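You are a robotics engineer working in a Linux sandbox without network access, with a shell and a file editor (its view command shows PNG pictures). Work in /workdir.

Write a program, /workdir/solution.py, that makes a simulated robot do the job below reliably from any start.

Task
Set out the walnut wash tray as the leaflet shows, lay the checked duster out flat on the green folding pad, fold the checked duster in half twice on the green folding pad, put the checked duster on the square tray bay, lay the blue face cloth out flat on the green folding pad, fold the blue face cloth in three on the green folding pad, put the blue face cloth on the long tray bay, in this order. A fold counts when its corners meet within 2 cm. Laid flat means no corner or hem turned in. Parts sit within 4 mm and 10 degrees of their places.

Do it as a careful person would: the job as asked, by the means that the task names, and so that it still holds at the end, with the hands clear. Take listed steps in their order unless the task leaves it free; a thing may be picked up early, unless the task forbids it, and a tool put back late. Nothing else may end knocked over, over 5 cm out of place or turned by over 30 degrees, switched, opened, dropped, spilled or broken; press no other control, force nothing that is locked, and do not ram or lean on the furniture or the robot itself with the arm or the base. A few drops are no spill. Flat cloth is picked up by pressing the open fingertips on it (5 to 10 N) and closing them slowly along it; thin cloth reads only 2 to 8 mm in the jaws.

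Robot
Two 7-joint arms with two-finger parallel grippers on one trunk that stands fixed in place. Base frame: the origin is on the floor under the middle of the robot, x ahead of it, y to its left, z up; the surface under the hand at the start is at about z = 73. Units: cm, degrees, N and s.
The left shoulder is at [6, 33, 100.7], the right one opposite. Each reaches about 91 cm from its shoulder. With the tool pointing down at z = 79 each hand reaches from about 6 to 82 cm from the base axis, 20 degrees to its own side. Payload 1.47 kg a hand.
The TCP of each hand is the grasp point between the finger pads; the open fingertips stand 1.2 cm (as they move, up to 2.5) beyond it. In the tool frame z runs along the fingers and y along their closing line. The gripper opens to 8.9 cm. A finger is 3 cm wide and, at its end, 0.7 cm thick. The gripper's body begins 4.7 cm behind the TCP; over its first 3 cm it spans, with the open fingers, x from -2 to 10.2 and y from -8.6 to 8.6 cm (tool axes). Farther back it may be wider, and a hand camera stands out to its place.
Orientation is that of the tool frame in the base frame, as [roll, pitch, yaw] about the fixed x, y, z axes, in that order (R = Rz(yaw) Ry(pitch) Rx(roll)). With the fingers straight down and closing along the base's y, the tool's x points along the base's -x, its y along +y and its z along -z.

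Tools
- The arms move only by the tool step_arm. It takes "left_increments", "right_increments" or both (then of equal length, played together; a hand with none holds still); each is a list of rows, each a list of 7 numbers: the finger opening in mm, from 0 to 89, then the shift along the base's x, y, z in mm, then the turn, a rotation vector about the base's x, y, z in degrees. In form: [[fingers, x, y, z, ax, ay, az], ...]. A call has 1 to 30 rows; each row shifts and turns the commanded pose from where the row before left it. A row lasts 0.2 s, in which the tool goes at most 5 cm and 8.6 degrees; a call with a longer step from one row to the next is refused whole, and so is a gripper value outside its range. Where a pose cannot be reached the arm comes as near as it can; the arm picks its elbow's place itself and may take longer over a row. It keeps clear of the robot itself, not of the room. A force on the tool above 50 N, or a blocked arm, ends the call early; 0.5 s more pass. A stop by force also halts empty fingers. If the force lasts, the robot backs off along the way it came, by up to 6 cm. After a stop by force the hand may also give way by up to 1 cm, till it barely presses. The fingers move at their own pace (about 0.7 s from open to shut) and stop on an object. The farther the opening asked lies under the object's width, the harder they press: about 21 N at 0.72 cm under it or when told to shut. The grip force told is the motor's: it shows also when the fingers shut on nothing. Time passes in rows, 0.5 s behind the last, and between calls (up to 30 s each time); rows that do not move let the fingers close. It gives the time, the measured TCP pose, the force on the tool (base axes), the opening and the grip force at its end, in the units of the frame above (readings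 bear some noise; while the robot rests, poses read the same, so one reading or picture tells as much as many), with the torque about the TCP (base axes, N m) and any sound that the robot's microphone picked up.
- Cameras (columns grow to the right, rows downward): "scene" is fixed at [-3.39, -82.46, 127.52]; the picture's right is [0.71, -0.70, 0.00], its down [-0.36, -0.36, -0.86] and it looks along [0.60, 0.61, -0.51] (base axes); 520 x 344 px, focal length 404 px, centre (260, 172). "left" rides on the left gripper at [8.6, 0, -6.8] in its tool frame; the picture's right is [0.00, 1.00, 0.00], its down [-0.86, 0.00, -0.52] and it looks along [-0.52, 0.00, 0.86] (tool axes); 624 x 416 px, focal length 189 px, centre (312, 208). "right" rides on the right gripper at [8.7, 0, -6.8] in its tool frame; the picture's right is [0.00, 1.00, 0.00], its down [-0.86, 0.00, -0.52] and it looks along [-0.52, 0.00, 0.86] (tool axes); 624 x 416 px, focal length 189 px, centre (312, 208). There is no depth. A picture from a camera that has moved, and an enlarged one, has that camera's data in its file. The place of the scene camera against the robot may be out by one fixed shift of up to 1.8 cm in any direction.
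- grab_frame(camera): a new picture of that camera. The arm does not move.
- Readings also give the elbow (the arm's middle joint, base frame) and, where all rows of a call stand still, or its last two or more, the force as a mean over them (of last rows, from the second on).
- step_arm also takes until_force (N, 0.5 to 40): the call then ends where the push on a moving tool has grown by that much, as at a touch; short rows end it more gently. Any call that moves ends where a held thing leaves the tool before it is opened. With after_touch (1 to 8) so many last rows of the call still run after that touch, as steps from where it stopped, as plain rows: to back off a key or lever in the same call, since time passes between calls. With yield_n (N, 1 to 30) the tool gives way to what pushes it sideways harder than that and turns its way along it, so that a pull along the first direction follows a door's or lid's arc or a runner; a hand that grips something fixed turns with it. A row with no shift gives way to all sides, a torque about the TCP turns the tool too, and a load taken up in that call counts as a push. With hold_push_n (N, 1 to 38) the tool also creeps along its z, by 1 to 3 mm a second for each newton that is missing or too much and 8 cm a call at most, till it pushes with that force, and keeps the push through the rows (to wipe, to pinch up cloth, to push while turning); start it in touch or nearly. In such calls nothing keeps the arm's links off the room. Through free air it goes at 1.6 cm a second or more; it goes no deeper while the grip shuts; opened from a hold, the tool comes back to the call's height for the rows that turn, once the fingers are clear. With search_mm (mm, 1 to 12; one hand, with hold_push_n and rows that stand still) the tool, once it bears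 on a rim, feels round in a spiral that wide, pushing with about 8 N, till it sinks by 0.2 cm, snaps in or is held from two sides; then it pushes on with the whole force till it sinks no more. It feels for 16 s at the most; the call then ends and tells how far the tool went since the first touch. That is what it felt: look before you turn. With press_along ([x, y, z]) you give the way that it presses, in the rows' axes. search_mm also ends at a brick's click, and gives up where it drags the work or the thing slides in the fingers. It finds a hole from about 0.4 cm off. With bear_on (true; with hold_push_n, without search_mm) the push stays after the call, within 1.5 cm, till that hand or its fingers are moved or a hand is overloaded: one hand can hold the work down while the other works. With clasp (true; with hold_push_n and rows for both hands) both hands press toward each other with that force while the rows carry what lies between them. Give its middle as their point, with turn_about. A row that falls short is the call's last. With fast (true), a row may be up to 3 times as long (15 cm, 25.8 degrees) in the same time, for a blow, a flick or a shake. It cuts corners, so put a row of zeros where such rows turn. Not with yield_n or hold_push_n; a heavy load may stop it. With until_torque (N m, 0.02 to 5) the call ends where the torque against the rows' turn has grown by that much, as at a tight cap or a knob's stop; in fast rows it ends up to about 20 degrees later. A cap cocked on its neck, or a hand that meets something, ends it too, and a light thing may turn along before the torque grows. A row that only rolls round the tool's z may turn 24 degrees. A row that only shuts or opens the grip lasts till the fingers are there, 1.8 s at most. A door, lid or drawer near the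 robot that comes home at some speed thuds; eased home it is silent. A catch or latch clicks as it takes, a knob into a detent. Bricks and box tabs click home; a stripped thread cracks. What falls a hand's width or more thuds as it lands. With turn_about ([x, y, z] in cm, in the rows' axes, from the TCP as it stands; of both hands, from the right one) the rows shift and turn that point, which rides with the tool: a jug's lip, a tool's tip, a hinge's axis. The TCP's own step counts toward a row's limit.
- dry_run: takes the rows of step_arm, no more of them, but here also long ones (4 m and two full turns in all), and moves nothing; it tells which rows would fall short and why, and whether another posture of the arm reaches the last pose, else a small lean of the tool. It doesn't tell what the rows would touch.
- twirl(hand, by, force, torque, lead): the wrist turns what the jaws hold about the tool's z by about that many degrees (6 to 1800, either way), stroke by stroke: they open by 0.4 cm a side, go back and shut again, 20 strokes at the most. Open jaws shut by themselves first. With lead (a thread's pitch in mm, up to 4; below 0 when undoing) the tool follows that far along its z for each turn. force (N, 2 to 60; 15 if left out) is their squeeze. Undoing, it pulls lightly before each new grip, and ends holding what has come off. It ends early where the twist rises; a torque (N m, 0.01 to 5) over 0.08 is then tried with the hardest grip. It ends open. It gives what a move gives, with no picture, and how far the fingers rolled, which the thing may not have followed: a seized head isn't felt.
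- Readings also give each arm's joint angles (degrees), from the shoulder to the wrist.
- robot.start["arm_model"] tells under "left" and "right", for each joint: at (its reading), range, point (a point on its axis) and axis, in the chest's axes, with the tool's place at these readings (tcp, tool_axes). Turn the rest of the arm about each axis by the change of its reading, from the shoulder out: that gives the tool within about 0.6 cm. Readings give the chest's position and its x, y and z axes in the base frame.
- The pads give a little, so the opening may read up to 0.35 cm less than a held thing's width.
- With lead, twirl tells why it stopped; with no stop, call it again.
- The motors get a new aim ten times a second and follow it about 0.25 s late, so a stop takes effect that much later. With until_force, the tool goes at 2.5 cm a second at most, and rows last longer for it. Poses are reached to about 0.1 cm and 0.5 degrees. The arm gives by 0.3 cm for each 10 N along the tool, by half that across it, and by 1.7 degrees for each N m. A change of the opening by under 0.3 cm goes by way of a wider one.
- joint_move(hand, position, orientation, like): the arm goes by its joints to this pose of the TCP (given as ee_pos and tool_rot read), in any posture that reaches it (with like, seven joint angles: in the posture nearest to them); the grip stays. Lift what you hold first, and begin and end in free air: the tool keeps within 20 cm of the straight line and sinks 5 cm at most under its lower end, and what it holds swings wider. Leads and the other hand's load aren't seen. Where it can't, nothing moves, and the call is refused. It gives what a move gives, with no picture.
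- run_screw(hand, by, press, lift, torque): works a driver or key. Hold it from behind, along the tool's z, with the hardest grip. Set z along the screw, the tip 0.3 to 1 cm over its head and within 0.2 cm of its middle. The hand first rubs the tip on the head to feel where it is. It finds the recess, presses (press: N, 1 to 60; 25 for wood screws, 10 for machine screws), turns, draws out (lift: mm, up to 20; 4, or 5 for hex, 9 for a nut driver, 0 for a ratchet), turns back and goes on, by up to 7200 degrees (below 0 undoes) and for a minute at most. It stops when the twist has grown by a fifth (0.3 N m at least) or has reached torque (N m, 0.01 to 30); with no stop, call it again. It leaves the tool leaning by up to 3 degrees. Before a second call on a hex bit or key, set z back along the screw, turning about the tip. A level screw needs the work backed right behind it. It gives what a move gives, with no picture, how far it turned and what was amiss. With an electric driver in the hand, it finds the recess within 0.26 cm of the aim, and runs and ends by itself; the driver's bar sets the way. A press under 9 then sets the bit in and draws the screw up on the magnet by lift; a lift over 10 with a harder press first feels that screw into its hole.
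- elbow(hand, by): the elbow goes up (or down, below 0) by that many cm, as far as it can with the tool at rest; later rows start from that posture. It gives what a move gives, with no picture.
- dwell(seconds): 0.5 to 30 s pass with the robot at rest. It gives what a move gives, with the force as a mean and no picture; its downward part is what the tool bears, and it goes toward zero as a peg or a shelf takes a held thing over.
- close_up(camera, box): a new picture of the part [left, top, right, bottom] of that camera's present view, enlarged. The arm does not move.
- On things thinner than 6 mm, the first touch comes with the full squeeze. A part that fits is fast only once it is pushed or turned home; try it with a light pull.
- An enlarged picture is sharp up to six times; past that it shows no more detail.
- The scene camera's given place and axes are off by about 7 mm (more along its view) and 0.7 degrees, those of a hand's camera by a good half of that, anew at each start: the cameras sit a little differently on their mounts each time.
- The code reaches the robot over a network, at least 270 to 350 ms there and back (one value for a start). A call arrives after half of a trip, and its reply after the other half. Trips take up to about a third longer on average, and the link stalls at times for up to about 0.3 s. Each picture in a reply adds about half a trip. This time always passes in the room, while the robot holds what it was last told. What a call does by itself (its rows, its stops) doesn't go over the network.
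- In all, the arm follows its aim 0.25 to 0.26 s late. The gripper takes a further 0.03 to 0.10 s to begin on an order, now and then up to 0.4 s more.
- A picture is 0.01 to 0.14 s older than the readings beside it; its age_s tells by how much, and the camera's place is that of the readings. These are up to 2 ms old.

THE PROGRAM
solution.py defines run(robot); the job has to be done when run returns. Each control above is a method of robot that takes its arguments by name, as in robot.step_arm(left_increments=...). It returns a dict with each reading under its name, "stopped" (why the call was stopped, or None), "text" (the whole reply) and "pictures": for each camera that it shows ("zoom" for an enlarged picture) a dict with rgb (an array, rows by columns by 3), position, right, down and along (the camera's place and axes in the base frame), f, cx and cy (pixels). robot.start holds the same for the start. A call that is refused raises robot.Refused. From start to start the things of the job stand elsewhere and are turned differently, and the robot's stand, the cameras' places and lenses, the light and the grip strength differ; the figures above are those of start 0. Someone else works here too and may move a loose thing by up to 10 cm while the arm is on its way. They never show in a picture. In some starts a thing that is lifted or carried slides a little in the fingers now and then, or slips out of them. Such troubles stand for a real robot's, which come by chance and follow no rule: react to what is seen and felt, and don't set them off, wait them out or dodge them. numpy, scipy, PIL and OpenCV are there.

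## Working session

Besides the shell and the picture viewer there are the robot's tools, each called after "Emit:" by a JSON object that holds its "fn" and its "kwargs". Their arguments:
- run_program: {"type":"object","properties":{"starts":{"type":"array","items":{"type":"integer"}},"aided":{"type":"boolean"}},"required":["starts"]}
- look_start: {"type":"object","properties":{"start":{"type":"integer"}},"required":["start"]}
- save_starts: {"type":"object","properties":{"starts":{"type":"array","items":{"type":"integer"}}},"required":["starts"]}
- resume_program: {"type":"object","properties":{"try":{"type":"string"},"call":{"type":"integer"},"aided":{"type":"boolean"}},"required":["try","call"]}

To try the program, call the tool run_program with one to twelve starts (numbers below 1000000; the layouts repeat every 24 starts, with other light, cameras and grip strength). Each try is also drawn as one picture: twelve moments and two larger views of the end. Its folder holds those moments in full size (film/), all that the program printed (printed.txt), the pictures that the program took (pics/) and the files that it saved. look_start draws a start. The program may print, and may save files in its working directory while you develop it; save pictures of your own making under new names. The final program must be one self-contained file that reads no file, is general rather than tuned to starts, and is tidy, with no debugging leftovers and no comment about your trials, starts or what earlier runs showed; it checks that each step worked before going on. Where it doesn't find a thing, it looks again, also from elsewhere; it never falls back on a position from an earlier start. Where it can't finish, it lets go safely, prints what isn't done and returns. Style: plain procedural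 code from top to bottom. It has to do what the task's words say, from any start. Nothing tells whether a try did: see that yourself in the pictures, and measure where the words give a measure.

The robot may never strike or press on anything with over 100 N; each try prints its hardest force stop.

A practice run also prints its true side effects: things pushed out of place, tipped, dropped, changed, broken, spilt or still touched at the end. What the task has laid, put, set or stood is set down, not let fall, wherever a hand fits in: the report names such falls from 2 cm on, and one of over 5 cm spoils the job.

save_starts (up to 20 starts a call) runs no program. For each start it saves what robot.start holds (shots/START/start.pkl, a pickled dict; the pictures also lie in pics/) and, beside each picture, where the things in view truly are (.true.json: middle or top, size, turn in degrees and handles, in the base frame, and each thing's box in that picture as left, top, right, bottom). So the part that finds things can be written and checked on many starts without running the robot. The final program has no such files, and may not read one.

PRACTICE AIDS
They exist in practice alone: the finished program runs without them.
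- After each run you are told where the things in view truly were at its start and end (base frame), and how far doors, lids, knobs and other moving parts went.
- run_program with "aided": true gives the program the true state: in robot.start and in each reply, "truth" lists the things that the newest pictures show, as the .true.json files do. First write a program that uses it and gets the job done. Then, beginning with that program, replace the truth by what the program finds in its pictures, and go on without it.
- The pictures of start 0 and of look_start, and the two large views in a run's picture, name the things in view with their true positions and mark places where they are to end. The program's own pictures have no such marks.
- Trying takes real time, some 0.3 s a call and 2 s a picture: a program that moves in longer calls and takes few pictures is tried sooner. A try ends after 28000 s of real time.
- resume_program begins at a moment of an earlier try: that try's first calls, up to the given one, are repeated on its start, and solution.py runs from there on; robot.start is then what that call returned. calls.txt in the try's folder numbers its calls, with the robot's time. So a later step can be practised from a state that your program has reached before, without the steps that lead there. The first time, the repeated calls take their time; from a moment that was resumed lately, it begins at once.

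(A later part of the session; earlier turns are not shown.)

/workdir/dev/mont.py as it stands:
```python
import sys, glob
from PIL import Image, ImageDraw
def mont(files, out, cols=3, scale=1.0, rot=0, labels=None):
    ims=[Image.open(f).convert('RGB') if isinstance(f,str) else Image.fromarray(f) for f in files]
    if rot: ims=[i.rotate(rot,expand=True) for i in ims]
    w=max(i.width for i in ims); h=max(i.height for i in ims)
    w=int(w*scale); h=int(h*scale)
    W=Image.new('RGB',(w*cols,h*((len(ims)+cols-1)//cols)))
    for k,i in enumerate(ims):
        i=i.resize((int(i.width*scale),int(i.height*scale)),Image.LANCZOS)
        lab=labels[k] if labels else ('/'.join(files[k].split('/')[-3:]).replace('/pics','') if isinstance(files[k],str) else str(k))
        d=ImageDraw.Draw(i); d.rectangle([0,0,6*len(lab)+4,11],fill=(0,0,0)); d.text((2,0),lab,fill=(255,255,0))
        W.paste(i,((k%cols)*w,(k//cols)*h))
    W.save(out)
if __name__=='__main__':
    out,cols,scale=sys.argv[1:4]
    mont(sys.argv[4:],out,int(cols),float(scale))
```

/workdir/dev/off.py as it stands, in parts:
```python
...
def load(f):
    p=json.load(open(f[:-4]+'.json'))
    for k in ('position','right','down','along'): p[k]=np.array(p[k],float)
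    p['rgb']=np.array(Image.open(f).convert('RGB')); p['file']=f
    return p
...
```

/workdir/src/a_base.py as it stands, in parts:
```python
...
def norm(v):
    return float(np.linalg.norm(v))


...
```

```bash
cd /workdir; cat src/c_cloth.py | head -420
```

```text
# ---------------------------------------------------------------- seeing cloth

DUSTER, FACE_CLOTH = 'checked duster', 'blue face cloth'
CLOTH_SIZE = {DUSTER: 28.0, FACE_CLOTH: 26.0}
CLOTH_Z = PAD_Z + 0.2


def cloth_mask(pic, cloth, where=True):
    red, blue, green = hues(pic)
    if cloth == DUSTER:
        mask = (red > 0.12) & (blue > 0.02 - 0.25 * red) & (red > blue)
    else:
        mask = (blue > 0.1) & (red < -0.1) & (red > -0.4 - 2 * blue)
    mask &= (pic['rgb'].max(2) > 35) & where
    found = patches(cv2.morphologyEx(mask.astype(np.uint8), cv2.MORPH_CLOSE, np.ones((5, 5), np.uint8)), 150)
    return found[0] if found else None


def outline(pic, cloth, z=CLOTH_Z):
    """The cloth's outline on the table, anticlockwise with a point every millimetre, or None."""
    ground = on_plane(pic, all_pixels(pic), z) - state['pad'][:2]
    mask = cloth_mask(pic, cloth, (abs(ground[..., 0] - 3) < 28) & (abs(ground[..., 1]) < 60))
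    if mask is None:
        return None
    line = gaussian_filter1d(on_plane(pic, border(mask), z), 1.0, axis=0, mode='wrap')
    if cross(line, np.roll(line, -1, 0)).sum() < 0:
        line = line[::-1]
    line = np.vstack([line, line[:1]])
    run = np.r_[0, np.cumsum(np.linalg.norm(np.diff(line, axis=0), axis=1))]
    return np.stack([np.interp(np.arange(0, run[-1], 0.1), run, line[:, k]) for k in range(2)], 1)


def area(line):
    return cross(line, np.roll(line, -1, 0)).sum() / 2


def straight_line(points):
    """A point on the best line through the points, its direction, and their scatter about it."""
    middle = points.mean(0)
    _, spread, ways = np.linalg.svd(points - middle, full_matrices=False)
    return middle, ways[0], spread[1] / math.sqrt(len(points))


def corners(line):
    """The outline's convex corners, each with a 'flaw' that is small for a true corner of the cloth."""
    count, found = len(line), []
    before, after = line - np.roll(line, 15, 0), np.roll(line, -15, 0) - line
    turn = np.degrees(np.arctan2(cross(before, after), (before * after).sum(1)))
    for i in np.nonzero(turn > 40)[0]:
        if turn[i] < turn[(i + np.arange(-15, 16)) % count].max():
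            continue
        (m0, back, r0), (m1, on, r1) = [straight_line(line[(i + way * np.arange(5, 35)) % count]) for way in (-1, 1)]
        back, on = back * np.sign(back @ (m0 - line[i])), on * np.sign(on @ (m1 - line[i]))
        if abs(cross(back, on)) < 0.3:
            continue
        point = m0 + back * cross(m1 - m0, on) / cross(back, on)
        angle = math.degrees(math.acos(back @ on))
        flaw = abs(angle - 90) / 20 + max(r0, r1) / 0.12 + norm(point - line[i]) / 0.6
        found.append(dict(index=i, point=point, back=back, on=on, angle=angle, flaw=flaw))
    return found


def quadrangle(line):
    """The four corners, anticlockwise, in which the outline's straightened sides meet."""
    box = cv2.boxPoints(cv2.minAreaRect(line.astype(np.float32))).astype(float)
    if area(box) < 0:
        box = box[::-1]
    ends = [int(np.argmin(np.linalg.norm(line - corner, axis=1))) for corner in box]
    sides = []
    for first, last in zip(ends, np.roll(ends, -1)):
        count = (last - first) % len(line)
        if count < 20:
            return box
        sides.append(straight_line(line[(first + np.arange(count // 10, count - count // 10)) % len(line)]))
    points = []
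    for (m0, d0, _), (m1, d1, _) in zip(sides[-1:] + sides[:-1], sides):
        if abs(cross(d0, d1)) < 0.5:
            return box
        points.append(m0 + d0 * cross(m1 - m0, d1) / cross(d0, d1))
    return np.array(points)


def side_lengths(quad):
    return np.linalg.norm(np.roll(quad, -1, 0) - quad, axis=1)


def corner_gaps(line, quad):
    return np.array([np.linalg.norm(line - corner, axis=1).min() for corner in quad])


def hems(quad):
    """Each side's two ends and its outward normal."""
    return [(np.array([first, last]), -left_of(unit(last - first))) for first, last in zip(quad, np.roll(quad, -1, 0))]


def hem_facing(quad, way):
    return max(hems(quad), key=lambda hem: hem[1] @ way)


def depth_in(line, point):
    return cv2.pointPolygonTest(line.astype(np.float32), (float(point[0]), float(point[1])), True)


def work_place():
    return np.array([max(state['pad'][0], 42), state['pad'][1]])


def look_at(cloth, point, z=CLOTH_Z, half=21):
    """Both hands draw back, and the cloth's outline is taken from over the point."""
    hand = 'left' if point[1] > state['pad'][1] - 15 else 'right'
    view = viewpoint(at(point - 2 * AHEAD, PAD_Z), 15 + 1.1 * half, 180)
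    move({hand: goal(at(place(hand), view[0][2])), OTHER[hand]: park(OTHER[hand])}, {hand: view})
    line = outline(close_up(hand, at(point, PAD_Z), half), cloth, z)
    if line is not None:  # DEV
        q = quadrangle(line); p = state['pad'][:2]; log('LOOK area', round(area(line)), 'sides', side_lengths(q).round(1), 'gaps', corner_gaps(line, q).round(1), 'mid', (q.mean(0) - p).round(1), 'K', [(*(k['point'] - p).round().astype(int).tolist(), round(k['angle']), round(float(k['flaw']), 1)) for k in corners(line)])  # DEV
        t = state['truth'].get(cloth)  # DEV
        if t: log('TRUE', (np.array(t['corners']) - at(p, PAD_Z)).round(1), 'top', round(t['top_z'] - PAD_Z, 1))  # DEV
    return line


def find_cloth(cloth, shift=(0, 0)):
    """The cloth's outline from straight above. It is looked for first at the shift from the pad, then all over the table."""
    for shift in (shift, (2, 26), (16, 30), (0, 0), (-4, -32), (18, 0), (4, 48)):
        point = state['pad'][:2] + shift
        for _ in range(3):
            line = look_at(cloth, point)
            if line is None or area(line) < 40:
                break
            if abs(line - point).max() < 19:
                return line
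            point = (line.min(0) + line.max(0)) / 2
        else:
            return line
    raise Trouble('the %s was not found' % cloth)


# ---------------------------------------------------------------- handling cloth

def holds_cloth(*hands):
    return all(jaws(hand) > 0.07 for hand in hands)


def tips(hand, point, height, yaw, lean=(0, 0)):
    """A goal with the fingertips so high over the point. If the reach needs it, the hand leans across its closing line."""
    for extra in sorted(range(-50, 51, 2), key=abs) + [0]:
        attitude = np.r_[yaw, lean + extra * direction(yaw)]
        frame = tool_axes(attitude)
        tcp = at(point, PAD_Z + height + 1.5 * abs(frame[2, 0])) - TIP * frame[:, 2]
        if stretch(hand, tcp, attitude) < LONGEST:
            break
    return goal(tcp, yaw, attitude[1:])


def with_grip(goals, grip):
    return {hand: (*rest, grip) for hand, (*rest, _) in goals.items()}


def shifted(shift, hands=HANDS):
    return {hand: goal(aim(hand) + shift) for hand in hands}


def approach(pose, opening):
    """Brings the fingertips just over the cloth. pose(height) gives the hands' goals. Of two hands, the left goes first."""
    above = with_grip(pose(7), opening)
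    if len(above) > 1 and abs(above['right'][1] - OUTWARD['right']) + abs(above['left'][1] - OUTWARD['left']) > 60:
        move({**above, 'right': goal([above['right'][0][0], *place('right')[1:]], min(above['right'][1], 270))})
    move(above, pose(0.7))


def pinch(pose, opening):
    """Presses the open fingertips on the cloth and closes them along it."""
    approach(pose, opening)
    still = {hand: goal() for hand in pose(0)}
    move({**still, 'rows': 3}, {**with_grip(still, 0), 'rows': 5, 'ease': True}, {'rows': 1}, hold_push_n=7)
    tell('pinched')  # DEV


def abreast(middle, height, span, angle=90, lean=(0, 0), splay=0):
    """Goals for both hands side by side, the left hand at that angle from the right one. When close, they lean apart."""
    way, needed = direction(angle), 15 + 5 * any(flip % 360 for flip in state['flip'].values())
    splay = max(splay, 2.9 * (needed - span))
    return {h: tips(h, middle + SIDE[h] * span / 2 * way, height, OUTWARD[h] + angle - 90 + state['flip'][h],
                    np.asarray(lean) - SIDE[h] * splay * way) for h in HANDS}


def stand_abreast(ends, prefer=90, flip=360):
    """The middle, span and angle for a hand at each end. A wrist that is short of range is turned on by the flip."""
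    middle, span, angle = np.mean(ends, 0), norm(ends[1] - ends[0]), nearest_turn(heading(ends[1] - ends[0]), prefer, 180)
    state['flip'] = {}
    for h in HANDS:
        point, yaw = middle + SIDE[h] * span / 2 * direction(angle), OUTWARD[h] + angle - 90
        state['flip'][h] = next((-SIDE[h] * by for by in (0, flip) if in_range(h, point, yaw - SIDE[h] * by)), -SIDE[h] * 180)
    return middle, span, angle


def draw_down(pose, end, ahead, hang, drag=3):
    """Legs that lay hanging cloth down by drawing it along. pose(place, height) gives the hands' goals."""
    return [pose(end - (hang + drag + 2) * ahead, hang + 4), {**pose(end - (hang + drag) * ahead, hang + 0.5), 'step': 2.5},
            {**pose(end - 2 * ahead, 2.5), 'step': 3}]


def let_go(hands, ahead, opening=45):
    """Opens the jaws while the hands go on a little, so that the rear fingers leave the cloth in place, and lifts them."""
    move({**with_grip(shifted(at(ahead * opening / 30, 0), hands), opening), 'rows': 5, 'ease': True},
         shifted(at(ahead * opening / 30, 9), hands))


def shake(hands):
    move(*[shifted(at(shift * AHEAD, 0), hands) for shift in (2.2, -2.2, 2.2, -2.2, 0)], {'rows': 5})


def put_down_anyhow():
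    """Lowers whatever cloth the hands hold onto the pad and lets go."""
    holders = [h for h in HANDS if state['grip'][h] < 5 and holds_cloth(h)]
    free = [h for h in HANDS if h not in holders]
    if free:
        move({**{h: goal(grip=89 if place(h)[2] > 82 else 30) for h in free}, 'rows': 3},
             {h: goal(at(place(h), max(place(h)[2], 90))) for h in free}, {h: park(h) for h in free})
    if holders:
        middle, span = work_place(), 20 * (len(holders) - 1)
        move({h: goal(at(place(h), max(place(h)[2], 104))) for h in holders},
             *[{h: tips(h, middle + [x, SIDE[h] * span / 2], height, OUTWARD[h]) for h in holders} for x, height in ((-10, 28), (8, 3))])
        let_go(holders, AHEAD, 60)


# ---------------------------------------------------------------- laying cloth out flat

def hanging_place():
    return np.array([min(state['pad'][0] - 3, 42), state['pad'][1], 122.0])


def inward(hand, lean):
    return 0, -SIDE[hand] * lean


def pick_up_heap(line):
    """A hand takes the heap near its outermost lobe and holds it up over the pad. Returns that hand."""
    pad, hand = state['pad'][:2], 'left' if line[:, 1].mean() > state['pad'][1] - 15 else 'right'
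    reach = np.linalg.norm(line - line.mean(0), axis=1) - 100 * (line[:, 0] < max(pad[0] - PAD_HALF, 27))
    lobe = line[np.argmax(reach)]
    way = unit(line[np.linalg.norm(line - lobe, axis=1) < 6].mean(0) - lobe)
    spot = lobe + 4 * way
    yaw = yaw_to_close_along(hand, spot, left_of(way), 180 + 45 * SIDE[hand])
    pinch(lambda height: {hand: tips(hand, spot, height, yaw)}, 60)
    move({hand: goal(at(spot, 104))}, {hand: goal(hanging_place(), OUTWARD[hand], inward(hand, 35))})
    return hand


def lowest_pixel(pic, cloth):
    mask = cloth_mask(pic, cloth)
    if mask is None:
        raise Trouble('the hanging cloth is not seen')
    pixels = all_pixels(pic)[mask]
    ray = rays(pic, pixels)
    slope = ray[:, 2] / np.abs(ray[:, 1])
    return pixels[slope < slope.min() + 1.5 / pic['f']].mean(0)


def take_lowest_point(hand, cloth, deeper):
    """The hand takes the lowest point of the cloth that hangs from the other. Returns the hanging length."""
    side, top = SIDE[hand], place(OTHER[hand])
    attitude = OUTWARD[hand], inward(hand, 70)
    move({hand: goal([top[0], top[1] + 22 * side, 98], *attitude, 89)})
    pic = picture(hand)
    ray = rays(pic, lowest_pixel(pic, cloth))
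    height = max(pic['position'][2] + ray[2] * (top[1] - pic['position'][1]) / ray[1] + 5.5, 91)
    pics = []
    for shift in (-7, 7):
        move({hand: goal([top[0] + shift, top[1] + 15 * side, height])})
        pics.append(picture(hand))
    tip = triangulate(pics, [lowest_pixel(pic, cloth) for pic in pics])
    log('tip', tip, 'len', norm(tip - top))  # DEV
    if norm((tip - top)[:2]) > 16 or not 12 < top[2] - tip[2] < 42:
        raise Trouble('the lowest point of the cloth is not clear')
    fingers = axes(hand)[:, 2]
    spot = tip + (0.7 + 0.6 * deeper) * UP + (deeper - 0.5) * fingers
    move({hand: goal(spot - 8 * fingers, grip=80)}, {hand: goal(spot), 'step': 3}, {hand: goal(grip=0), 'rows': 5})
    tell('took')  # DEV
    return norm(tip - top)


def hand_over(hand):
    """The hand that holds the low end goes up, while the other comes down and lets go."""
    giver, start, top = OTHER[hand], place(hand), hanging_place()
    span, legs = 0.85 * norm(start - place(giver)), []
    for part, angle in ((0.5, 55), (1, 110)):
        point = start + (top - start) * part
        apart = span * np.array([0, SIDE[giver] * math.sin(math.radians(angle)), math.cos(math.radians(angle))])
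        legs.append({hand: goal(point, lean=inward(hand, 70 - 35 * part)), 'step': 4,
                     giver: goal(point + apart, lean=inward(giver, 35))})
    move(*legs)
    move({giver: goal(grip=70), 'rows': 3}, {giver: goal(place(giver) + [0, 6 * SIDE[giver], 2])})
    shake([hand])


def take_opposite_corners(cloth, holder):
    """The hands take the lowest point in turn, until the cloth hangs at the length of its diagonal."""
    hand, taken, missed = OTHER[holder], 0, 0
    while missed < 3:
        if not holds_cloth(OTHER[hand]):
            raise Trouble('the cloth is not in the jaws')
        length = take_lowest_point(hand, cloth, 1.5 * missed)
        if not holds_cloth(hand):
            missed += 1
            move({hand: goal(grip=89), 'rows': 3}, {hand: goal(place(hand) + [0, 9 * SIDE[hand], 2])})
            continue
        taken, missed = taken + 1, 0
        if (taken > 1 and length > 1.05 * CLOTH_SIZE[cloth]) or taken == 4:
            return
        hand_over(hand)
        hand = OTHER[hand]
    raise Trouble('no corner was caught')


def take_apex(cloth, span):
    """Lays the cloth as a triangle from its diagonal, and the right hand goes over to the apex. Returns the taut span."""
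    pad, size = state['pad'][:2], CLOTH_SIZE[cloth]
    end = np.array([max(pad[0] - 12, 33), pad[1]])
    move(*draw_down(lambda xy, height: abreast(xy, height, span, splay=20), end, -AHEAD, 0.6 * size, 4),
         {**abreast(end, 0.5, span, splay=20), 'step': 2})
    move({'right': goal(grip=40), 'rows': 3}, {'right': goal(place('right') + [0, -3, 8])})
    for inset, opening in ((2.0, 45), (2.8, 55), (3.5, 60)):
        move({'right': viewpoint(at(pad + [1, -6], PAD_Z), 32, OUTWARD['right'], 15)})
        line = outline(close_up('right', at(pad + [1, 0], PAD_Z), 20), cloth)
        found = [] if line is None else corners(line)
        log('apex', [(*(k['point'] - pad).round().astype(int).tolist(), round(k['angle']), round(float(k['flaw']), 1), round(norm(k['point'] - place('left')[:2]))) for k in found])  # DEV
        found = [k for k in found if norm(k['point'] - place('left')[:2]) > 0.6 * size]
        if not found or not holds_cloth('left'):
            raise Trouble('no corner shows')
        apex = max(found, key=lambda k: k['point'][0] - 2 * k['flaw'])
        spot = line[apex['index']] + inset * (apex['on'] + apex['back'])
        yaw = yaw_to_close_along('right', spot, apex['back'], 90)
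        pinch(lambda height: {'right': tips('right', spot, height, yaw)}, opening)
        move(shifted(at(unit(place('left')[:2] - spot), 3), ['right']))
        if jaws('right') > 0.12:
            break
        let_go(['right'], 0 * AHEAD)
    else:
        raise Trouble('the corner was not caught')
    span = norm(place('left') - place('right'))
    move(shifted(10 * UP), abreast(hanging_place()[:2], size + 6, span))
    if not holds_cloth(*HANDS):
        raise Trouble('a corner slipped')
    move({**{h: goal(place(h) + [0, 4 * SIDE[h], 0]) for h in HANDS}, 'rows': 13}, until_force=2.5)
    tell('taut')  # DEV
    return norm(place('left') - place('right')) - 0.7


def lay_from_hem(cloth, span, ahead):
    """Lays out the cloth that hangs from two neighbouring corners."""
    hang = CLOTH_SIZE[cloth] - 3.4
    end = work_place() + ahead * (hang - CLOTH_SIZE[cloth] / 2 + 1)
    move(abreast(hanging_place()[:2], hang + 7, span))
    shake(HANDS)
    if not holds_cloth(*HANDS):
        raise Trouble('a corner slipped')
    move(*draw_down(lambda xy, height: abreast(xy, height, span), end, ahead, hang), {**abreast(end, 0.4, span), 'step': 1})
    let_go(HANDS, ahead)
    return ahead


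def lay_from_heap(cloth, line):
    """Finds two neighbouring corners of the heap and lays the cloth out from them. Returns the direction of laying."""
    state['flip'] = {hand: 0 for hand in HANDS}
    take_opposite_corners(cloth, pick_up_heap(line))
    low = min(HANDS, key=lambda h: place(h)[2])
    span, middle = norm(place('left') - place('right')), at(state['pad'][:2] + [4, 0], 105)
    apart = span * np.array([0, 0.33 * SIDE[low], -0.3])
    move({low: goal(middle + apart, lean=inward(low, 50)), OTHER[low]: goal(middle - apart, lean=inward(OTHER[low], 30))})
    span = take_apex(cloth, span - 2)
    if span > 1.05 * CLOTH_SIZE[cloth]:
        span = take_apex(cloth, span)
    return lay_from_hem(cloth, span, AHEAD)


def best_hem(cloth, line, trailing):
    """The ends and the outward normal of the straight edge that looks most like a whole hem, or None."""
    size, best = CLOTH_SIZE[cloth], None
    for first, last in itertools.permutations(corners(line), 2):
        ends = np.array([first['point'], last['point']])
        length, way = norm(ends[1] - ends[0]), unit(ends[1] - ends[0])
        between = np.roll(line, -first['index'], 0)[:(last['index'] - first['index']) % len(line)]
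        bow = np.abs(cross(between - ends[0], way)).max()
        flaw = min(first['flaw'], 4) + min(last['flaw'], 4) + bow + 0.6 * abs(length - size) + 1.5 * left_of(way) @ trailing
        if 0.65 * size < length < 1.08 * size and bow < 2.5 and min(first['flaw'], last['flaw']) < 3 and (best is None or flaw < best[0]):
            best = flaw, ends, -left_of(way)
    log('hem', best and (round(float(best[0]), 1), (best[1] - state['pad'][:2]).round().tolist()))  # DEV
    return best and best[1:]


def lay_again(cloth, line, ends, normal):
    """Takes the cloth up by the ends of a hem and lays it out again. Returns the direction of laying."""
    way = unit(ends[1] - ends[0])
    spots = [next((end + sign * way * inset for inset in np.arange(1.8, 6, 0.3)
                   if depth_in(line, end + sign * way * inset - 3.6 * normal) > 1.2), end + sign * way * 6) - 1.2 * normal
             for end, sign in zip(ends, (1, -1))]
    middle, span, angle = stand_abreast(spots, 90 - 20 * np.sign(np.mean(ends, 0)[1]), 180)
    pinch(lambda height: abreast(middle, height, span, angle), 45)
    move(abreast(middle - 2 * normal, 4, span, angle))
    if not holds_cloth(*HANDS):
        let_go(HANDS, normal)
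        raise Trouble('the hem was not caught')
    move(*[abreast(hanging_place()[:2], CLOTH_SIZE[cloth] + 2, span, turned) for turned in np.linspace(angle, 90, 4)])
    return lay_from_hem(cloth, span, AHEAD * np.sign(direction(angle - 90) @ normal))


def smooth(line, way, inset, by):
    """Presses the fingertips on the two corners of the hem that faces that way, and draws them outward."""
    ends, normal = hem_facing(quadrangle(line), way)
    along = unit(ends[1] - ends[0])
    spots = [end + 2.2 * sign * along for end, sign in zip(ends, (1, -1))]
    spots = [next((spot - back * normal for back in np.arange(-1, 4, 0.1) if depth_in(line, spot - back * normal) > inset), spot) for spot in spots]
    middle, span, angle = stand_abreast(spots)
    approach(lambda height: abreast(middle, height, span, angle), 0)
    move({**shifted(0), 'rows': 3}, {**shifted(at(by * normal, 0)), 'step': 0.6}, hold_push_n=5)
    peek()  # DEV
    move(shifted(8 * UP))
```

```bash
cd /workdir; sed -n 420,600p src/c_cloth.py; cat src/x_exp2.py; cat dev/seq.sh; cat dev/mm.py; cat dev/ed.py
```

```text
def fits(line, length, width, slack):
    """Whether the outline is a rectangle of that size, with whole corners."""
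    quad = quadrangle(line)
    sides = np.sort(side_lengths(quad))
    return abs(sides - [width, width, length, length]).max() < slack and corner_gaps(line, quad).max() < 0.7 * slack


def lay_flat(cloth, line):
    """Works on the cloth until its outline is the whole square, on the pad. Returns the outline."""
    size, ahead, before, smoothed = CLOTH_SIZE[cloth], None, 0, 0
    for _ in range(24):
        if fits(line, size, size, 1.0) and abs(line - state['pad'][:2]).max() < PAD_HALF + 0.3:
            return line
        if state['reading']['clock'] > state.get('limit', 1e9): return line  # DEV
        covered = area(line) / size ** 2
        try:
            if ahead is not None and smoothed < 2 and covered > 0.8 and fits(line, size - 1.5, size - 1.5, 2.6):
                log('SMOOTH', (smoothed + state.get('variant', 0)) % 2)  # DEV
                if (smoothed + state.get('variant', 0)) % 2:
                    smooth(line, ahead, 0.8, 3)
                else:
                    smooth(line, -ahead, 1.9, 3.5)
                smoothed += 1
            else:
                hem = covered > max(0.53, min(before + 0.03, 0.8)) and best_hem(cloth, line, 0 * AHEAD if ahead is None else -ahead)
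                before, smoothed, ahead = covered if hem else 0, 0, None
                log('RELAY' if hem else 'HEAP')  # DEV
                ahead = lay_again(cloth, line, *hem) if hem else lay_from_heap(cloth, line)
        except Trouble as trouble:
            log('TROUBLE', trouble)  # DEV
            put_down_anyhow()
        line = find_cloth(cloth)
    raise Trouble('the %s would not lie flat' % cloth)


# ---------------------------------------------------------------- folding, and into the tray

def fold_line(line, ahead, share):
    """The ends of the line across the cloth that lies at this share of its length in that direction."""
    quad = quadrangle(line)
    rear, front = hem_facing(quad, -ahead)[0], hem_facing(quad, ahead)[0][::-1]
    return rear + (front - rear) * share


def drawn_in(ends, by):
    way = unit(ends[1] - ends[0])
    return ends + [by * way, -by * way]


def lift_by_line(ends, inset, hang, prefer=90):
    """Both hands pinch the cloth near the ends of the line and lift it. Returns their middle, span and angle."""
    middle, span, angle = stand_abreast(drawn_in(ends, inset), prefer)
    pinch(lambda height: abreast(middle, height, span, angle), 40)
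    move({**abreast(middle, hang, span, angle), 'step': 2})
    peek()  # DEV
    if not holds_cloth(*HANDS):
        raise Trouble('the fold was not caught')
    return middle, span, angle


def lay_crease(pose, end, ahead):
    """Tips the held crease forward onto the cloth's level and slides the fingers off it. pose(place, height, lean) gives the goals."""
    move({**pose(end, 1.05, -40 * ahead), 'step': 1})
    peek()  # DEV
    move({**with_grip(shifted(0), 22), 'rows': 4, 'ease': True}, {**shifted(at(3 * ahead, 3)), 'step': 1.5}, pose(end + 3 * ahead, 12))


def inward_fold():
    """The direction of a cloth's first fold, towards the robot's middle, and the hands' angle for it."""
    return (LEFT, 0) if state['pad'][1] < 0 else (-LEFT, 180)


def fold_in_half(cloth, line):
    """The cloth is lifted by its middle line, so that the halves hang together, and laid down along the pad."""
    (ahead, angle), hang = inward_fold(), CLOTH_SIZE[cloth] / 2 - 2
    span = lift_by_line(fold_line(line, ahead, 0.5), 1.8, hang + 2, angle)[1]
    end = work_place() + ahead * np.clip(-2 - work_place() @ ahead, 4, 10)

    def pose(point, height, lean=(0, 0)):
        return abreast(point, height, span, angle, lean)

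    move(*draw_down(pose, end, ahead, hang))
    lay_crease(pose, end, ahead)


def fold_in_half_again(cloth, line):
    hang = CLOTH_SIZE[cloth] / 2 - 2
    middle, span, _ = lift_by_line(fold_line(line, -AHEAD, 0.5), 2.0, hang + 2)
    end = np.array([state['pad'][0] + 2, max(middle[1], state['pad'][1])])

    def pose(point, height, lean=(0, 0)):
        return abreast(point, height, span, 90, lean)

    move(*draw_down(pose, end, -AHEAD, hang))
    lay_crease(pose, end, -AHEAD)


def fold_in_three(cloth, line):
    """The cloth is lifted a third of the way along and that crease is laid on the far hem: three layers in one move."""
    (ahead, angle), third = inward_fold(), CLOTH_SIZE[cloth] / 3
    middle, span, angle = lift_by_line(fold_line(line, ahead, 1 / 3), 1.8, third, angle)
    far = fold_line(line, ahead, 1).mean(0)
    ahead = unit(far - middle)
    end = far - state.get('short', 3.0) * ahead

    def pose(point, height, lean=(0, 0)):
        return abreast(point, height, span, angle, lean)

    move({**pose(middle + (third - 1) * ahead, third - 1), 'step': 2}, {**pose(end - ahead, 3, -15 * ahead), 'step': 2})
    lay_crease(pose, end, ahead)


def bay_middle(bay):
    return placed(state['tray'], [(bay[0] + bay[1]) / 2, (bay[2] + bay[3]) / 2])


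def put_in_square_bay(cloth, line):
    """Both hands take the duster by its last crease and lay it into the bay, drawing it towards the robot."""
    ends, normal = hem_facing(quadrangle(line), -AHEAD)
    hang, ahead = CLOTH_SIZE[cloth] / 2 - 3.4, -direction(state['tray'][2])
    middle, span, angle = stand_abreast(drawn_in(ends, 2.0) - 1.2 * normal)
    pinch(lambda height: abreast(middle, height, span, angle), 45)
    move({**abreast(middle - 2 * normal, 4, span, angle), 'step': 1.5},
         {**abreast(middle - 8 * normal, hang + 6, span, angle), 'step': 2})
    peek()  # DEV
    if not holds_cloth(*HANDS):
        raise Trouble('the %s was not caught' % cloth)
    end = bay_middle(SQUARE_BAY) + ahead * (hang - CLOTH_SIZE[cloth] / 4 + 0.8)

    def pose(point, height):
        return abreast(point, height + 0.3, span, 90 + state['tray'][2])

    move({**pose(end - (hang + 2) * ahead, hang + 6), 'step': 2.5}, {'rows': 3},
         {**pose(end - (hang + 1) * ahead, hang + 0.5), 'step': 1.5}, {**pose(end - 2 * ahead, 2.5), 'step': 2}, {**pose(end, 0.4), 'step': 1})
    peek()  # DEV
    let_go(HANDS, ahead, 30)
    move({'left': park('left')})


def put_in_long_bay(cloth, line):
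    """The right hand takes the strip by its far end and lays it along the bay."""
    ends, normal = hem_facing(quadrangle(line), AHEAD)
    hang, ahead, spot = CLOTH_SIZE[cloth] - 3.4, direction(state['tray'][2]), ends.mean(0) - 1.2 * normal
    move({'left': park('left')})

    def pose(point, height, way=ahead):
        return {'right': tips('right', point, height, 90 + heading(way))}

    pinch(lambda height: pose(spot, height, normal), 45)
    move({**pose(spot - 2 * normal, 4, normal), 'step': 1.5}, {**pose(spot - 18 * normal, hang + 1, normal), 'step': 2.5},
         {**pose(spot - 22 * normal, hang + 8), 'step': 2.5})
    peek(['right'])  # DEV
    if not holds_cloth('right'):
        raise Trouble('the %s was not caught' % cloth)
    end = bay_middle(LONG_BAY) + ahead * (hang - CLOTH_SIZE[cloth] / 2 + 0.5)
    move({**pose(end - (hang + 2) * ahead, hang + 8), 'step': 2.5}, {'rows': 8},
         {**pose(end - (hang + 1.5) * ahead, hang + 0.8), 'step': 1.5}, {**pose(end - 2 * ahead, 2.8), 'step': 2}, {**pose(end, 0.7), 'step': 1})
    peek(['right'])  # DEV
    let_go(['right'], ahead, 30)
LAY={0: [44.28, 13.46, 100.36, 39.15, -24.67, 106.24], 1: [42.33, 18.68, 101.1, 35.23, -60.4, 101.43], 2: [43.9, 34.62, 105.88, 40.7, -53.02, 106.68], 3: [36.87, 13.17, 107.6, 33.26, -62.38, 98.76], 4: [43.78, 15.01, 105.75, 40.8, -21.86, 107.69], 5: [47.48, 15.26, 97.05, 35.02, -60.63, 101.34], 6: [43.8, 14.95, 99.72, 45.74, -28.57, 103.9], 7: [41.11, 21.31, 105.96, 46.68, -64.76, 99.88], 8: [47.51, 27.54, 101.84, 46.99, -64.39, 105.39], 9: [49.18, 11.56, 97.78, 33.22, -62.4, 101.9], 10: [39.55, 24.02, 104.21, 54.38, -8.93, 99.73], 11: [39.86, 23.5, 103.84, 44.79, -11.66, 104.46], 12: [56.92, 31.8, 99.68, 61.31, -19.17, 97.56], 13: [49.37, 20.31, 97.17, 35.26, -60.37, 105.53],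 14: [41.62, 20.23, 104.04, 44.39, -67.52, 103.49], 15: [44.69, 38.35, 101.82, 50.25, -59.56, 100.51], 16: [49.24, 33.67, 97.41, 45.59, -8.03, 102.76], 17: [42.21, 19.03, 101.82, 47.09, -28.04, 102.4], 18: [48.66, 21.99, 97.19, 47.34, -63.94, 100.98], 19: [47.95, 32.76, 102.8, 38.91, -55.88, 104.99], 20: [45.0, 10.72, 98.35, 43.37, -28.65, 102.9], 21: [42.51, 18.3, 106.47, 35.38, -60.23, 101.67], 22: [38.8, 25.25, 105.68, 59.81, -21.16, 97.55], 23: [47.71, 23.99, 97.42, 49.21, -22.22, 98.74]}
def layout():
    v=np.array(state['robot'].start['left_ee_pos']+state['robot'].start['right_ee_pos']); return min(LAY,key=lambda k:np.linalg.norm(v-LAY[k]))
def peek(hands=('left',)):
    for h in hands: close_up(h, place(h)+2*axes(h)[:,2], 4.5)

def tip_over(name):
    """test only: lays a bottle down on the pad"""
    fetch(name, find_part(name)[1]); pose=find_part(name)[1]
    take('right',name,at(pose,PAD_Z+4.0+2.5*0.707)-at(2.5*.707*LEFT,0),np.r_[270,45*LEFT],3.0,4.8); state.pop('held')
    p=place('right'); move({'right':goal(p+5*UP)},{'right':goal(p+[0,8,5],lean=-45*LEFT)},{'right':goal(p+[0,8,5],yaw=150+60*(layout()%3),lean=45*direction(150+60*(layout()%3)))},{'right':goal(p+[0,8,-1.8])})
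    move({'right':goal(grip=50),'rows':3},{'right':goal(place('right')+10*UP)})
def run(robot):
    begin(robot)
    n=layout(); cloth=DUSTER if n%2==0 else FACE_CLOTH; size=CLOTH_SIZE[cloth]
    try:
        get_ready(); tell('ready')
        if n in (2,23):
            set_out_tray()
        elif n in (21,22):
            for k in list(PARTS)[:3]: PARTS.pop(k) if k!=DISH else None
            state.update(parts={}, heaps=[], loose=list(PARTS)); find_tray(); find_leaflet(); pad=state['pad'][:2]
            survey('right', pad + [21, -23], 108); survey('left', pad + [21, 13], 108)
            for k in list(PARTS)[1:]: tip_over(k); set_out_part(k)
        else:
            find_tray(); state['variant']=n//2%2; state['limit']=430
            line=lay_flat(cloth,find_cloth(cloth,(2,26)))
            if area(line)>0.85*size**2:
                log('FOLD')
                if cloth==DUSTER:
                    fold_in_half(cloth,line); line=find_cloth(cloth)
                    fold_in_half_again(cloth,line); line=find_cloth(cloth)
                    put_in_square_bay(cloth,line); look_at(cloth,bay_middle(SQUARE_BAY),74.2,13)
                else:
                    fold_in_three(cloth,line); line=find_cloth(cloth)
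                    put_in_long_bay(cloth,line); look_at(cloth,bay_middle(LONG_BAY),74.2,17)
    except Exception as e:
        import traceback; log(traceback.format_exc()[-500:])
    tell('end'); pickle.dump(state['replies'],open('log.pkl','wb'))
#!/bin/bash
for d in /workdir/runs/$1_start*; do echo "${d##*start}: $(grep -E "LOOK|RELAY|HEAP|FOLD|TROUBLE|SMOOTH|taut|Error|Trouble:" $d/log.txt | awk '{if($3=="LOOK") printf "%s(%s) ",$2,$5; else if ($3=="TROUBLE") printf "T<%s %s %s %s> ",$5,$6,$7,$8; else if ($3=="[taut]") printf "t "; else if ($1 ~ /^[0-9]/) printf "%s%s ",substr($3,1,1),($3=="SMOOTH"?$4:""); else printf "!!%s",$0}' | cut -c1-600)"; done
#!/usr/bin/env python3
"""mm.py cols scale run:idx,idx,a-b ...   (indices count the pngs of a run; negative from the end)"""
import sys,glob,os
sys.path.insert(0,'/workdir/dev')
from mont import mont
out='/workdir/dev/m.png'
if os.path.exists(out): os.remove(out)
fs=[]
for a in sys.argv[3:]:
    if a.endswith('.png'):
        if os.path.exists(a): fs.append(a)
        continue
    run,ix=a.split(':'); r,s=run.split('/')
    F=sorted(glob.glob(f'/workdir/runs/{int(r):03d}_start{s}/pics/*.png'),key=lambda f:(int(os.path.basename(f).split('_')[0]),f))
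    for i in ix.split(','):
        if '~' in i: a,b=i.split('~'); fs+=F[int(a):int(b) if b else None]
        elif -len(F)<=int(i)<len(F): fs.append(F[int(i)])
mont(fs,out,int(sys.argv[1]),float(sys.argv[2]))
class Ed:
    def __init__(s,p): s.p='/workdir/src/'+p; s.s=open(s.p).read()
    def rep(s,a,b):
        assert s.s.count(a)==1,(a,s.s.count(a)); s.s=s.s.replace(a,b)
    def fn(s,name,new):
        """replace a whole top-level function"""
        i=s.s.index('def '+name+'('); j=s.s.find('\n\n\n',i); j=len(s.s.rstrip('\n')) if j<0 else j
        if new: s.s=s.s[:i]+new.strip('\n')+s.s[j:]
        else: s.s=s.s[:i]+s.s[j+3:]
    def save(s): open(s.p,'w').write(s.s)
```

```bash
cd /workdir; bash dev/seq.sh 015; ls runs/015_start3; ls runs/015_start3/pics | wc -l
```

```text
0: #13(189) H t #24(596) R #25(625) R T<hem was not caught> #26(654) R #27(716) R #28(723) S0 #30(755) S1 #32(759) R #33(721) S0 #35(770) S1 #37(770) F #40(395) #43(244) !!<run_path>.Trouble: the checked duster was not caught
1: #13(131) H t #24(547) R #25(527) H t #33(538) R T<hem was not caught> #34(535) H t #42(501) R #43(484) 
10: #13(164) #14(161) H t #22(561) R #23(679) R #24(713) S1 #26(699) S0 #28(714) R #29(732) S1 #31(743) S0 #33(771) R T<hem was not caught> #34(759) R T<hem was not caught> #35(737) R #36(729) S1 #38(730) S0 #40(766) F #43(389) #46(252) !!<run_path>.Trouble: the left hand did not get there
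2: 
21: T<in row 15 (right> !!<run_path>.Trouble: the orange shower gel bottle has slid down in the jaws, or met something
22: T<green shampoo bottle has> 
23: T<in row 7 (right> 
3: #13(141) H t #21(472) R #22(590) S1 #24(587) S0 #26(621) R #27(598) S1 #29(600) S0 #31(618) R #32(595) S1 #34(599) S0 #36(630) R #37(611) S1 #39(617) S0 #41(612) R #42(596) S1 #44(592) F #47(226) #50(234) 
4: #13(152) H t #21(658) R T<hem was not caught> #22(685) R T<hem was not caught> #23(683) R #24(716) S0 #26(773) F #29(392) !!<run_path>.Trouble: the fold was not caught
5: #13(176) #14(173) H t t #26(299) H t #34(459) R #35(544) R #36(598) S0 #38(608) S1 #40(611) R T<in row 8 (right> #41(334) H t #49(529) 
6: #13(180) #14(181) H t #24(437) R #25(562) R T<hem was not caught> #26(553) H t #34(685) S1 #36(718) S0 #38(752) F #41(385) #44(230) !!<run_path>.Trouble: the checked duster was not caught
7: #13(137) H t #27(484) R #28(550) R #29(567) S1 #31(577) S0 #33(591) R #34(578) S1 #36(600) S0 #38(622) R #39(601) S1 #41(598) S0 #43(625) R #44(589) F !!<run_path>.Trouble: the fold was not caught
calls.txt
film
film.png
log.pkl
log.txt
pics
printed.txt
solution.py
100
```

```bash
cd /workdir; grep -E "LOOK|TRUE" runs/015_start3/log.txt | cut -c1-230 | sed -n 3,40p; python3 dev/mm.py 4 0.6 15/3:21,23,25,26,30,35,40,43,46,47,48,49
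```

```text
149s #21 LOOK area 472 sides [23.1, 25.9, 22.4, 16.8] gaps [0.8, 1.1, 0.4, 1.6] mid [1.1, -0.6] K [(14, 12, 69, 2.9), (-10, -7, 134, 6.1), (12, -14, 77, 1.2)]
149s #21 TRUE [[-10.1, -7.3, 0.1], [11.4, -13.3, 0.1], [13.0, 11.7, 0.3], [-8.4, 7.4, 1.4]] top 3.2
183s #22 LOOK area 590 sides [23.4, 25.2, 22.9, 25.6] gaps [0.2, 0.1, 0.5, 0.3] mid [0.2, 0.4] K [(12, 13, 69, 2.5), (-11, 13, 93, 0.7), (-11, -12, 93, 0.7), (12, -13, 85, 1.0)]
183s #22 TRUE [[-11.1, 13.4, 0.4], [-11.3, -12.2, 0.4], [11.7, -12.3, 0.1], [12.3, 12.4, 0.1]] top 1.7
198s #24 LOOK area 587 sides [25.8, 24.0, 24.6, 22.7] gaps [0.6, 0.2, 0.2, 0.6] mid [2.6, 0.1] K [(17, -9, 143, 5.0), (14, 12, 89, 2.4), (-10, 12, 91, 0.7), (-8, -13, 93, 0.6), (16, -11, 95, 1.4)]
198s #24 TRUE [[-9.8, 12.2, 0.4], [-7.6, -13.4, 0.4], [16.5, -10.9, 0.1], [13.0, 12.3, 0.1]] top 1.6
212s #26 LOOK area 621 sides [25.6, 25.0, 25.3, 24.0] gaps [0.2, 0.1, 0.7, 0.3] mid [0.3, -0.1] K [(12, 13, 82, 1.5), (-13, 12, 91, 0.4), (-11, -14, 91, 0.7), (14, -12, 97, 1.2)]
212s #26 TRUE [[-13.0, 11.7, 0.4], [-10.7, -13.6, 0.3], [13.7, -11.5, 0.1], [11.6, 12.8, 0.1]] top 1.2
246s #27 LOOK area 598 sides [23.4, 25.9, 23.8, 24.9] gaps [0.9, 0.7, 0.5, 0.1] mid [0.1, -1.4] K [(13, 11, 84, 1.3), (-11, 12, 84, 1.4), (-12, -12, 116, 2.4), (10, -15, 94, 1.2)]
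246s #27 TRUE [[-11.7, -11.9, 1.5], [10.1, -15.1, 0.1], [12.8, 10.1, 0.2], [-11.1, 12.3, 0.6]] top 1.5
260s #29 LOOK area 600 sides [23.5, 25.8, 23.9, 24.8] gaps [0.4, 0.7, 0.5, 0.1] mid [-2.0, -1.3] K [(11, 10, 87, 1.2), (-14, 12, 90, 0.8), (-15, -12, 119, 2.1), (8, -15, 95, 1.2)]
260s #29 TRUE [[-14.6, -11.9, 0.8], [8.0, -15.0, 0.1], [10.8, 10.2, 0.1], [-13.7, 12.3, 0.2]] top 1.4
274s #31 LOOK area 618 sides [24.3, 25.4, 23.8, 25.8] gaps [0.9, 0.2, 0.1, 0.0] mid [-0.2, -1.2] K [(14, 10, 83, 1.4), (-10, 13, 89, 0.5), (-13, -12, 111, 2.9), (10, -16, 92, 0.9)]
274s #31 TRUE [[-13.5, -11.3, 0.1], [10.3, -15.3, 0.1], [14.1, 9.5, 0.1], [-10.2, 13.4, 0.2]] top 1.5
309s #32 LOOK area 595 sides [23.2, 25.3, 23.2, 25.7] gaps [0.7, 0.1, 0.4, 0.1] mid [0.4, 0.4] K [(13, 13, 67, 3.0), (-11, 14, 88, 0.5), (-11, -12, 98, 1.5), (12, -13, 84, 0.9)]
309s #32 TRUE [[-11.0, -11.7, 0.1], [11.2, -12.5, 1.5], [12.9, 12.5, 0.1], [-10.9, 13.7, 0.4]] top 1.6
323s #34 LOOK area 599 sides [22.3, 25.3, 24.4, 25.8] gaps [0.8, 0.0, 0.0, 0.2] mid [1.8, 0.4] K [(16, 12, 86, 1.0), (-9, 14, 89, 0.4), (-10, -12, 102, 1.7), (13, -13, 94, 0.9)]
323s #34 TRUE [[-10.0, -11.3, 0.1], [12.5, -12.2, 1.3], [15.7, 12.1, 0.1], [-8.8, 14.2, 0.4]] top 1.9
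338s #36 LOOK area 630 sides [24.5, 25.8, 24.5, 25.7] gaps [0.7, 0.5, 0.1, 0.1] mid [-0.6, 0.6] K [(13, 13, 87, 1.1), (-12, 14, 86, 0.9), (-13, -12, 104, 2.0), (11, -13, 96, 1.1)]
338s #36 TRUE [[-13.0, -11.0, 0.1], [10.5, -12.7, 0.1], [12.4, 12.7, 0.3], [-12.1, 14.3, 0.4]] top 1.2
369s #37 LOOK area 611 sides [23.4, 25.8, 24.7, 25.4] gaps [0.8, 0.6, 0.3, 0.3] mid [-0.2, -0.9] K [(12, 11, 90, 0.8), (-12, 12, 96, 1.7), (-11, -13, 115, 2.3), (11, -15, 95, 1.2)]
369s #37 TRUE [[-11.4, -12.2, 1.2], [10.6, -14.3, 0.1], [12.4, 11.2, 0.1], [-11.8, 12.4, 0.3]] top 1.2
382s #39 LOOK area 617 sides [24.1, 25.8, 24.5, 25.1] gaps [0.8, 0.6, 0.3, 0.1] mid [-2.4, -0.7] K [(10, 12, 89, 0.8), (-15, 12, 90, 0.9), (-14, -13, 119, 2.4), (9, -14, 93, 1.1)]
382s #39 TRUE [[-13.9, -12.3, 0.8], [8.8, -14.0, 0.1], [10.0, 11.7, 0.1], [-14.5, 12.3, 0.2]] top 0.9
396s #41 LOOK area 612 sides [24.1, 25.6, 23.5, 25.6] gaps [0.7, 0.1, 0.1, 0.1] mid [0.1, -0.8] K [(13, 11, 88, 1.0), (-11, 12, 90, 0.7), (-12, -13, 99, 1.9), (12, -14, 91, 0.9)]
396s #41 TRUE [[-11.8, -12.4, 0.1], [12.3, -14.0, 0.1], [13.3, 11.1, 0.1], [-11.3, 12.6, 0.3]] top 1.6
425s #42 LOOK area 596 sides [23.2, 25.6, 23.3, 25.6] gaps [0.7, 0.1, 0.3, 0.3] mid [0.5, 0.3] K [(13, 13, 75, 1.8), (-11, 13, 91, 0.8), (-11, -12, 102, 2.0), (12, -13, 84, 0.8)]
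425s #42 TRUE [[-10.9, 13.3, 0.4], [-10.6, -11.9, 0.1], [11.6, -12.6, 1.6], [12.5, 12.6, 0.1]] top 1.6
440s #44 LOOK area 592 sides [22.7, 25.6, 23.6, 25.6] gaps [0.8, 0.2, 0.5, 0.2] mid [2.7, 0.4] K [(16, 12, 82, 1.9), (-8, 14, 92, 1.0), (-9, -12, 102, 2.0), (14, -13, 94, 1.0)]
440s #44 TRUE [[-8.8, -11.3, 0.1], [13.5, -12.0, 1.4], [16.2, 11.4, 0.1], [-8.1, 13.8, 0.4]] top 1.5
480s #47 LOOK area 226 sides [24.6, 9.0, 24.5, 9.8] gaps [0.4, 0.7, 2.0, 0.1] mid [3.4, 7.2] K [(-8, 13, 88, 0.6), (-9, 3, 87, 1.0), (14, 2, 116, 2.5), (16, 5, 125, 2.7)]
480s #47 TRUE [[-9.2, 2.8, 0.1], [13.5, 1.9, 1.9], [15.4, 8.6, 0.1], [-8.0, 12.9, 0.1]] top 2.2
518s #50 LOOK area 234 sides [28.9, 13.1, 28.9, 13.1] gaps [6.5, 8.1, 1.6, 1.4] mid [-1.2, -46.1] K [(14, -47, 103, 2.4), (-11, -36, 116, 2.4), (-14, -39, 95, 2.7), (-9, -50, 117, 2.1), (13, -49, 100, 2.4)]
518s #50 TRUE [[-10.2, -48.5, 1.0], [13.3, -48.7, 0.4], [13.3, -46.1, 1.6], [-10.7, -36.2, 1.3]] top 5.3
```

View /workdir/dev/m.png

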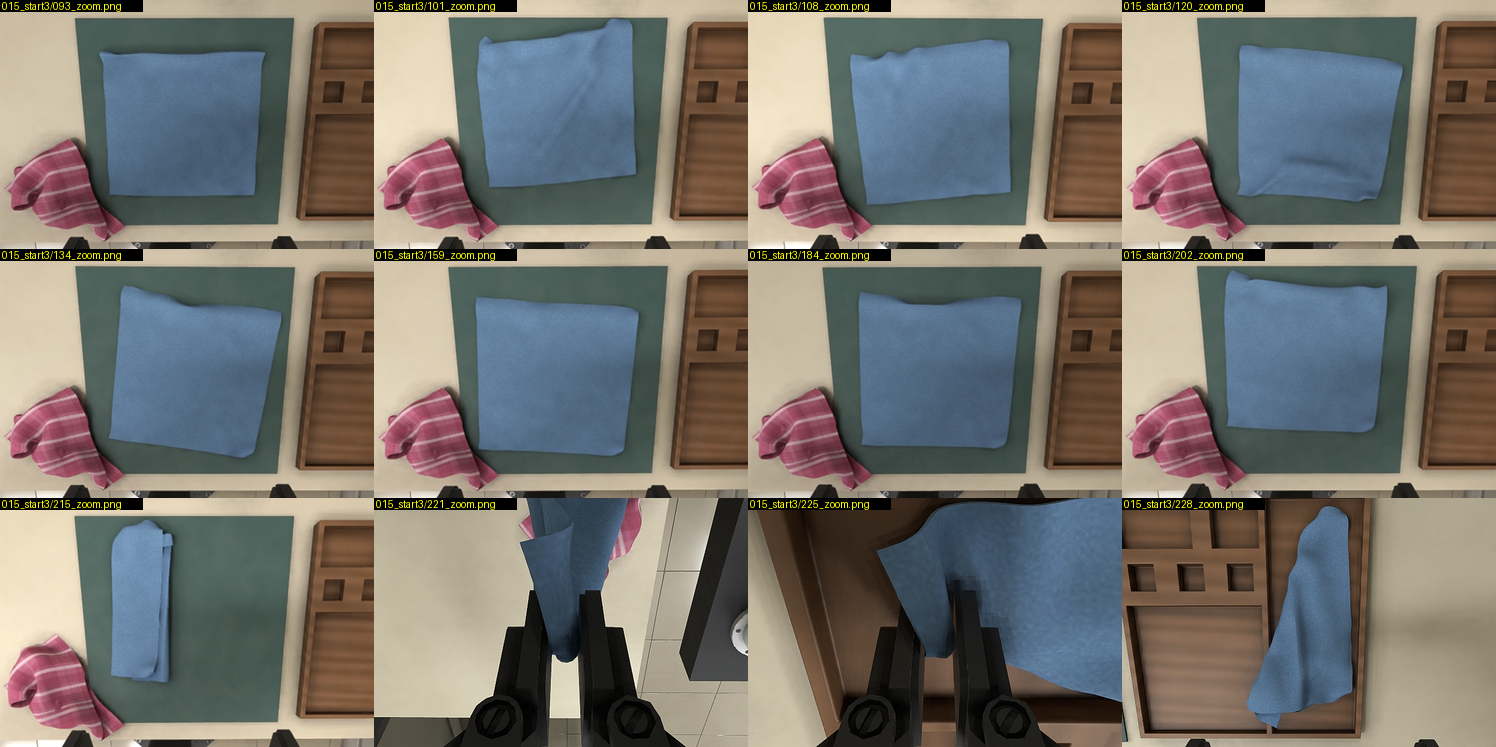

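```bash
cd /workdir; which gcc cc g++ clang tcc; python3 -c "import numba" 2>&1; for s in 0 1 4 6 10 7 3; do echo == $s; grep -E "hem |pinched|TROUBLE|FOLD|mount" runs/015_start$s/log.txt | cut -c1-170 | awk '/mount/{next} {print}' | grep -B2 -A0 -E "not caught" ; done; for s in 0 4 6 7; do tail -n 12 runs/015_start$s/log.txt | grep -E "pinched|end" | cut -c1-150; done
```

```text
Traceback (most recent call last):
  File "<string>", line 1, in <module>
    import numba
ModuleNotFoundError: No module named 'numba'
== 0
210s #25 hem (3.4, [[13.0, 14.0], [-13.0, 13.0]])
227s #25 [pinched] rt=598 L[61.67, 0.73, 76.0] w0.33 R[38.88, 0.59, 75.89] w0.0
231s #25 TROUBLE the hem was not caught
== 1
302s #33 hem (3.4, [[-12.0, -12.0], [12.0, -13.0]])
318s #33 [pinched] rt=947 L[40.88, -12.02, 75.91] w0.27 R[61.48, -13.0, 75.96] w0.03
321s #33 TROUBLE the hem was not caught
== 4
149s #21 hem (1.1, [[-10.0, 14.0], [-13.0, -13.0]])
162s #21 [pinched] rt=453 L[36.35, 10.08, 75.96] w0.91 R[33.75, -13.2, 75.91] w0.01
165s #21 TROUBLE the hem was not caught
172s #22 hem (4.1, [[-13.0, -13.0], [13.0, -15.0]])
188s #22 [pinched] rt=498 L[34.27, -12.92, 75.94] w0.29 R[57.16, -15.01, 75.9] w0.01
192s #22 TROUBLE the hem was not caught
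== 6
239s #25 hem (3.0, [[-12.0, -12.0], [14.0, -12.0]])
254s #25 [pinched] rt=720 L[30.19, -17.49, 75.87] w0.0 R[52.67, -17.09, 75.96] w0.25
258s #25 TROUBLE the hem was not caught
== 10
319s #33 hem (0.6, [[15.0, -14.0], [16.0, 13.0]])
332s #33 [pinched] rt=860 L[59.57, 20.25, 75.94] w0.82 R[59.86, -4.05, 75.88] w0.0
336s #33 TROUBLE the hem was not caught
343s #34 hem (1.8, [[-11.0, 14.0], [-12.0, -14.0]])
354s #34 [pinched] rt=910 L[35.79, 21.18, 76.33] w0.0 R[34.77, -3.23, 76.17] w0.35
358s #34 TROUBLE the hem was not caught
== 7
== 3
500s #43 [pinched] rt=1417 L[52.51, -3.1, 76.35] w0.28 R[51.45, -12.73, 76.27] w0.35
504s #44 [end] rt=1438 L[60.08, -3.2, 92.64] w0.24 R[59.45, -13.5, 92.43] w0.0
320s #30 [end] rt=844 L[45.38, 2.58, 89.28] w0.0 R[45.27, -8.54, 89.15] w0.22
481s #44 [pinched] rt=1488 L[42.85, -1.38, 76.34] w0.25 R[41.7, -11.77, 76.23] w0.0
484s #45 [end] rt=1506 L[50.48, -1.82, 92.78] w0.25 R[49.78, -12.52, 92.55] w0.0
471s #45 [end] rt=1344 L[35.16, 7.02, 84.31] w0.24 R[54.85, 6.9, 84.24] w0.0which: no gcc in (/usr/local/sbin:/usr/local/bin:/usr/sbin:/usr/bin:/sbin:/bin)
which: no cc in (/usr/local/sbin:/usr/local/bin:/usr/sbin:/usr/bin:/sbin:/bin)
which: no g++ in (/usr/local/sbin:/usr/local/bin:/usr/sbin:/usr/bin:/sbin:/bin)
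which: no clang in (/usr/local/sbin:/usr/local/bin:/usr/sbin:/usr/bin:/sbin:/bin)
which: no tcc in (/usr/local/sbin:/usr/local/bin:/usr/sbin:/usr/bin:/sbin:/bin)
```

```bash
cd /workdir; python3 - <<'E'
import json,glob,numpy as np
for s in range(24):
    T={}
    for f in glob.glob(f'shots/{s}/**/*.true.json',recursive=True):
        d=json.load(open(f))
        for t in (d if isinstance(d,list) else d.get('things',d.get('truth',[]))): T[t['name']]=t
    k=[n for n in T if 'pad' in n]; tr=[n for n in T if 'wash tray' in n]
    if not k: print(s,list(T)); continue
    c=np.array(T[k[0]].get('centre') or T[k[0]].get('middle')); 
    t=T[tr[0]] if tr else None
    n=c[:2]+[-11.5,-45]
    print(s,c[:2].round(1),T[k[0]].get('yaw'), t and (np.round(t['centre'][:2],1),t.get('yaw')), round(float(np.linalg.norm(n-[6,33])),1))
E
```

```text
Traceback (most recent call last):
  File "<stdin>", line 11, in <module>
IndexError: too many indices for array: array is 0-dimensional, but 1 were indexed
```

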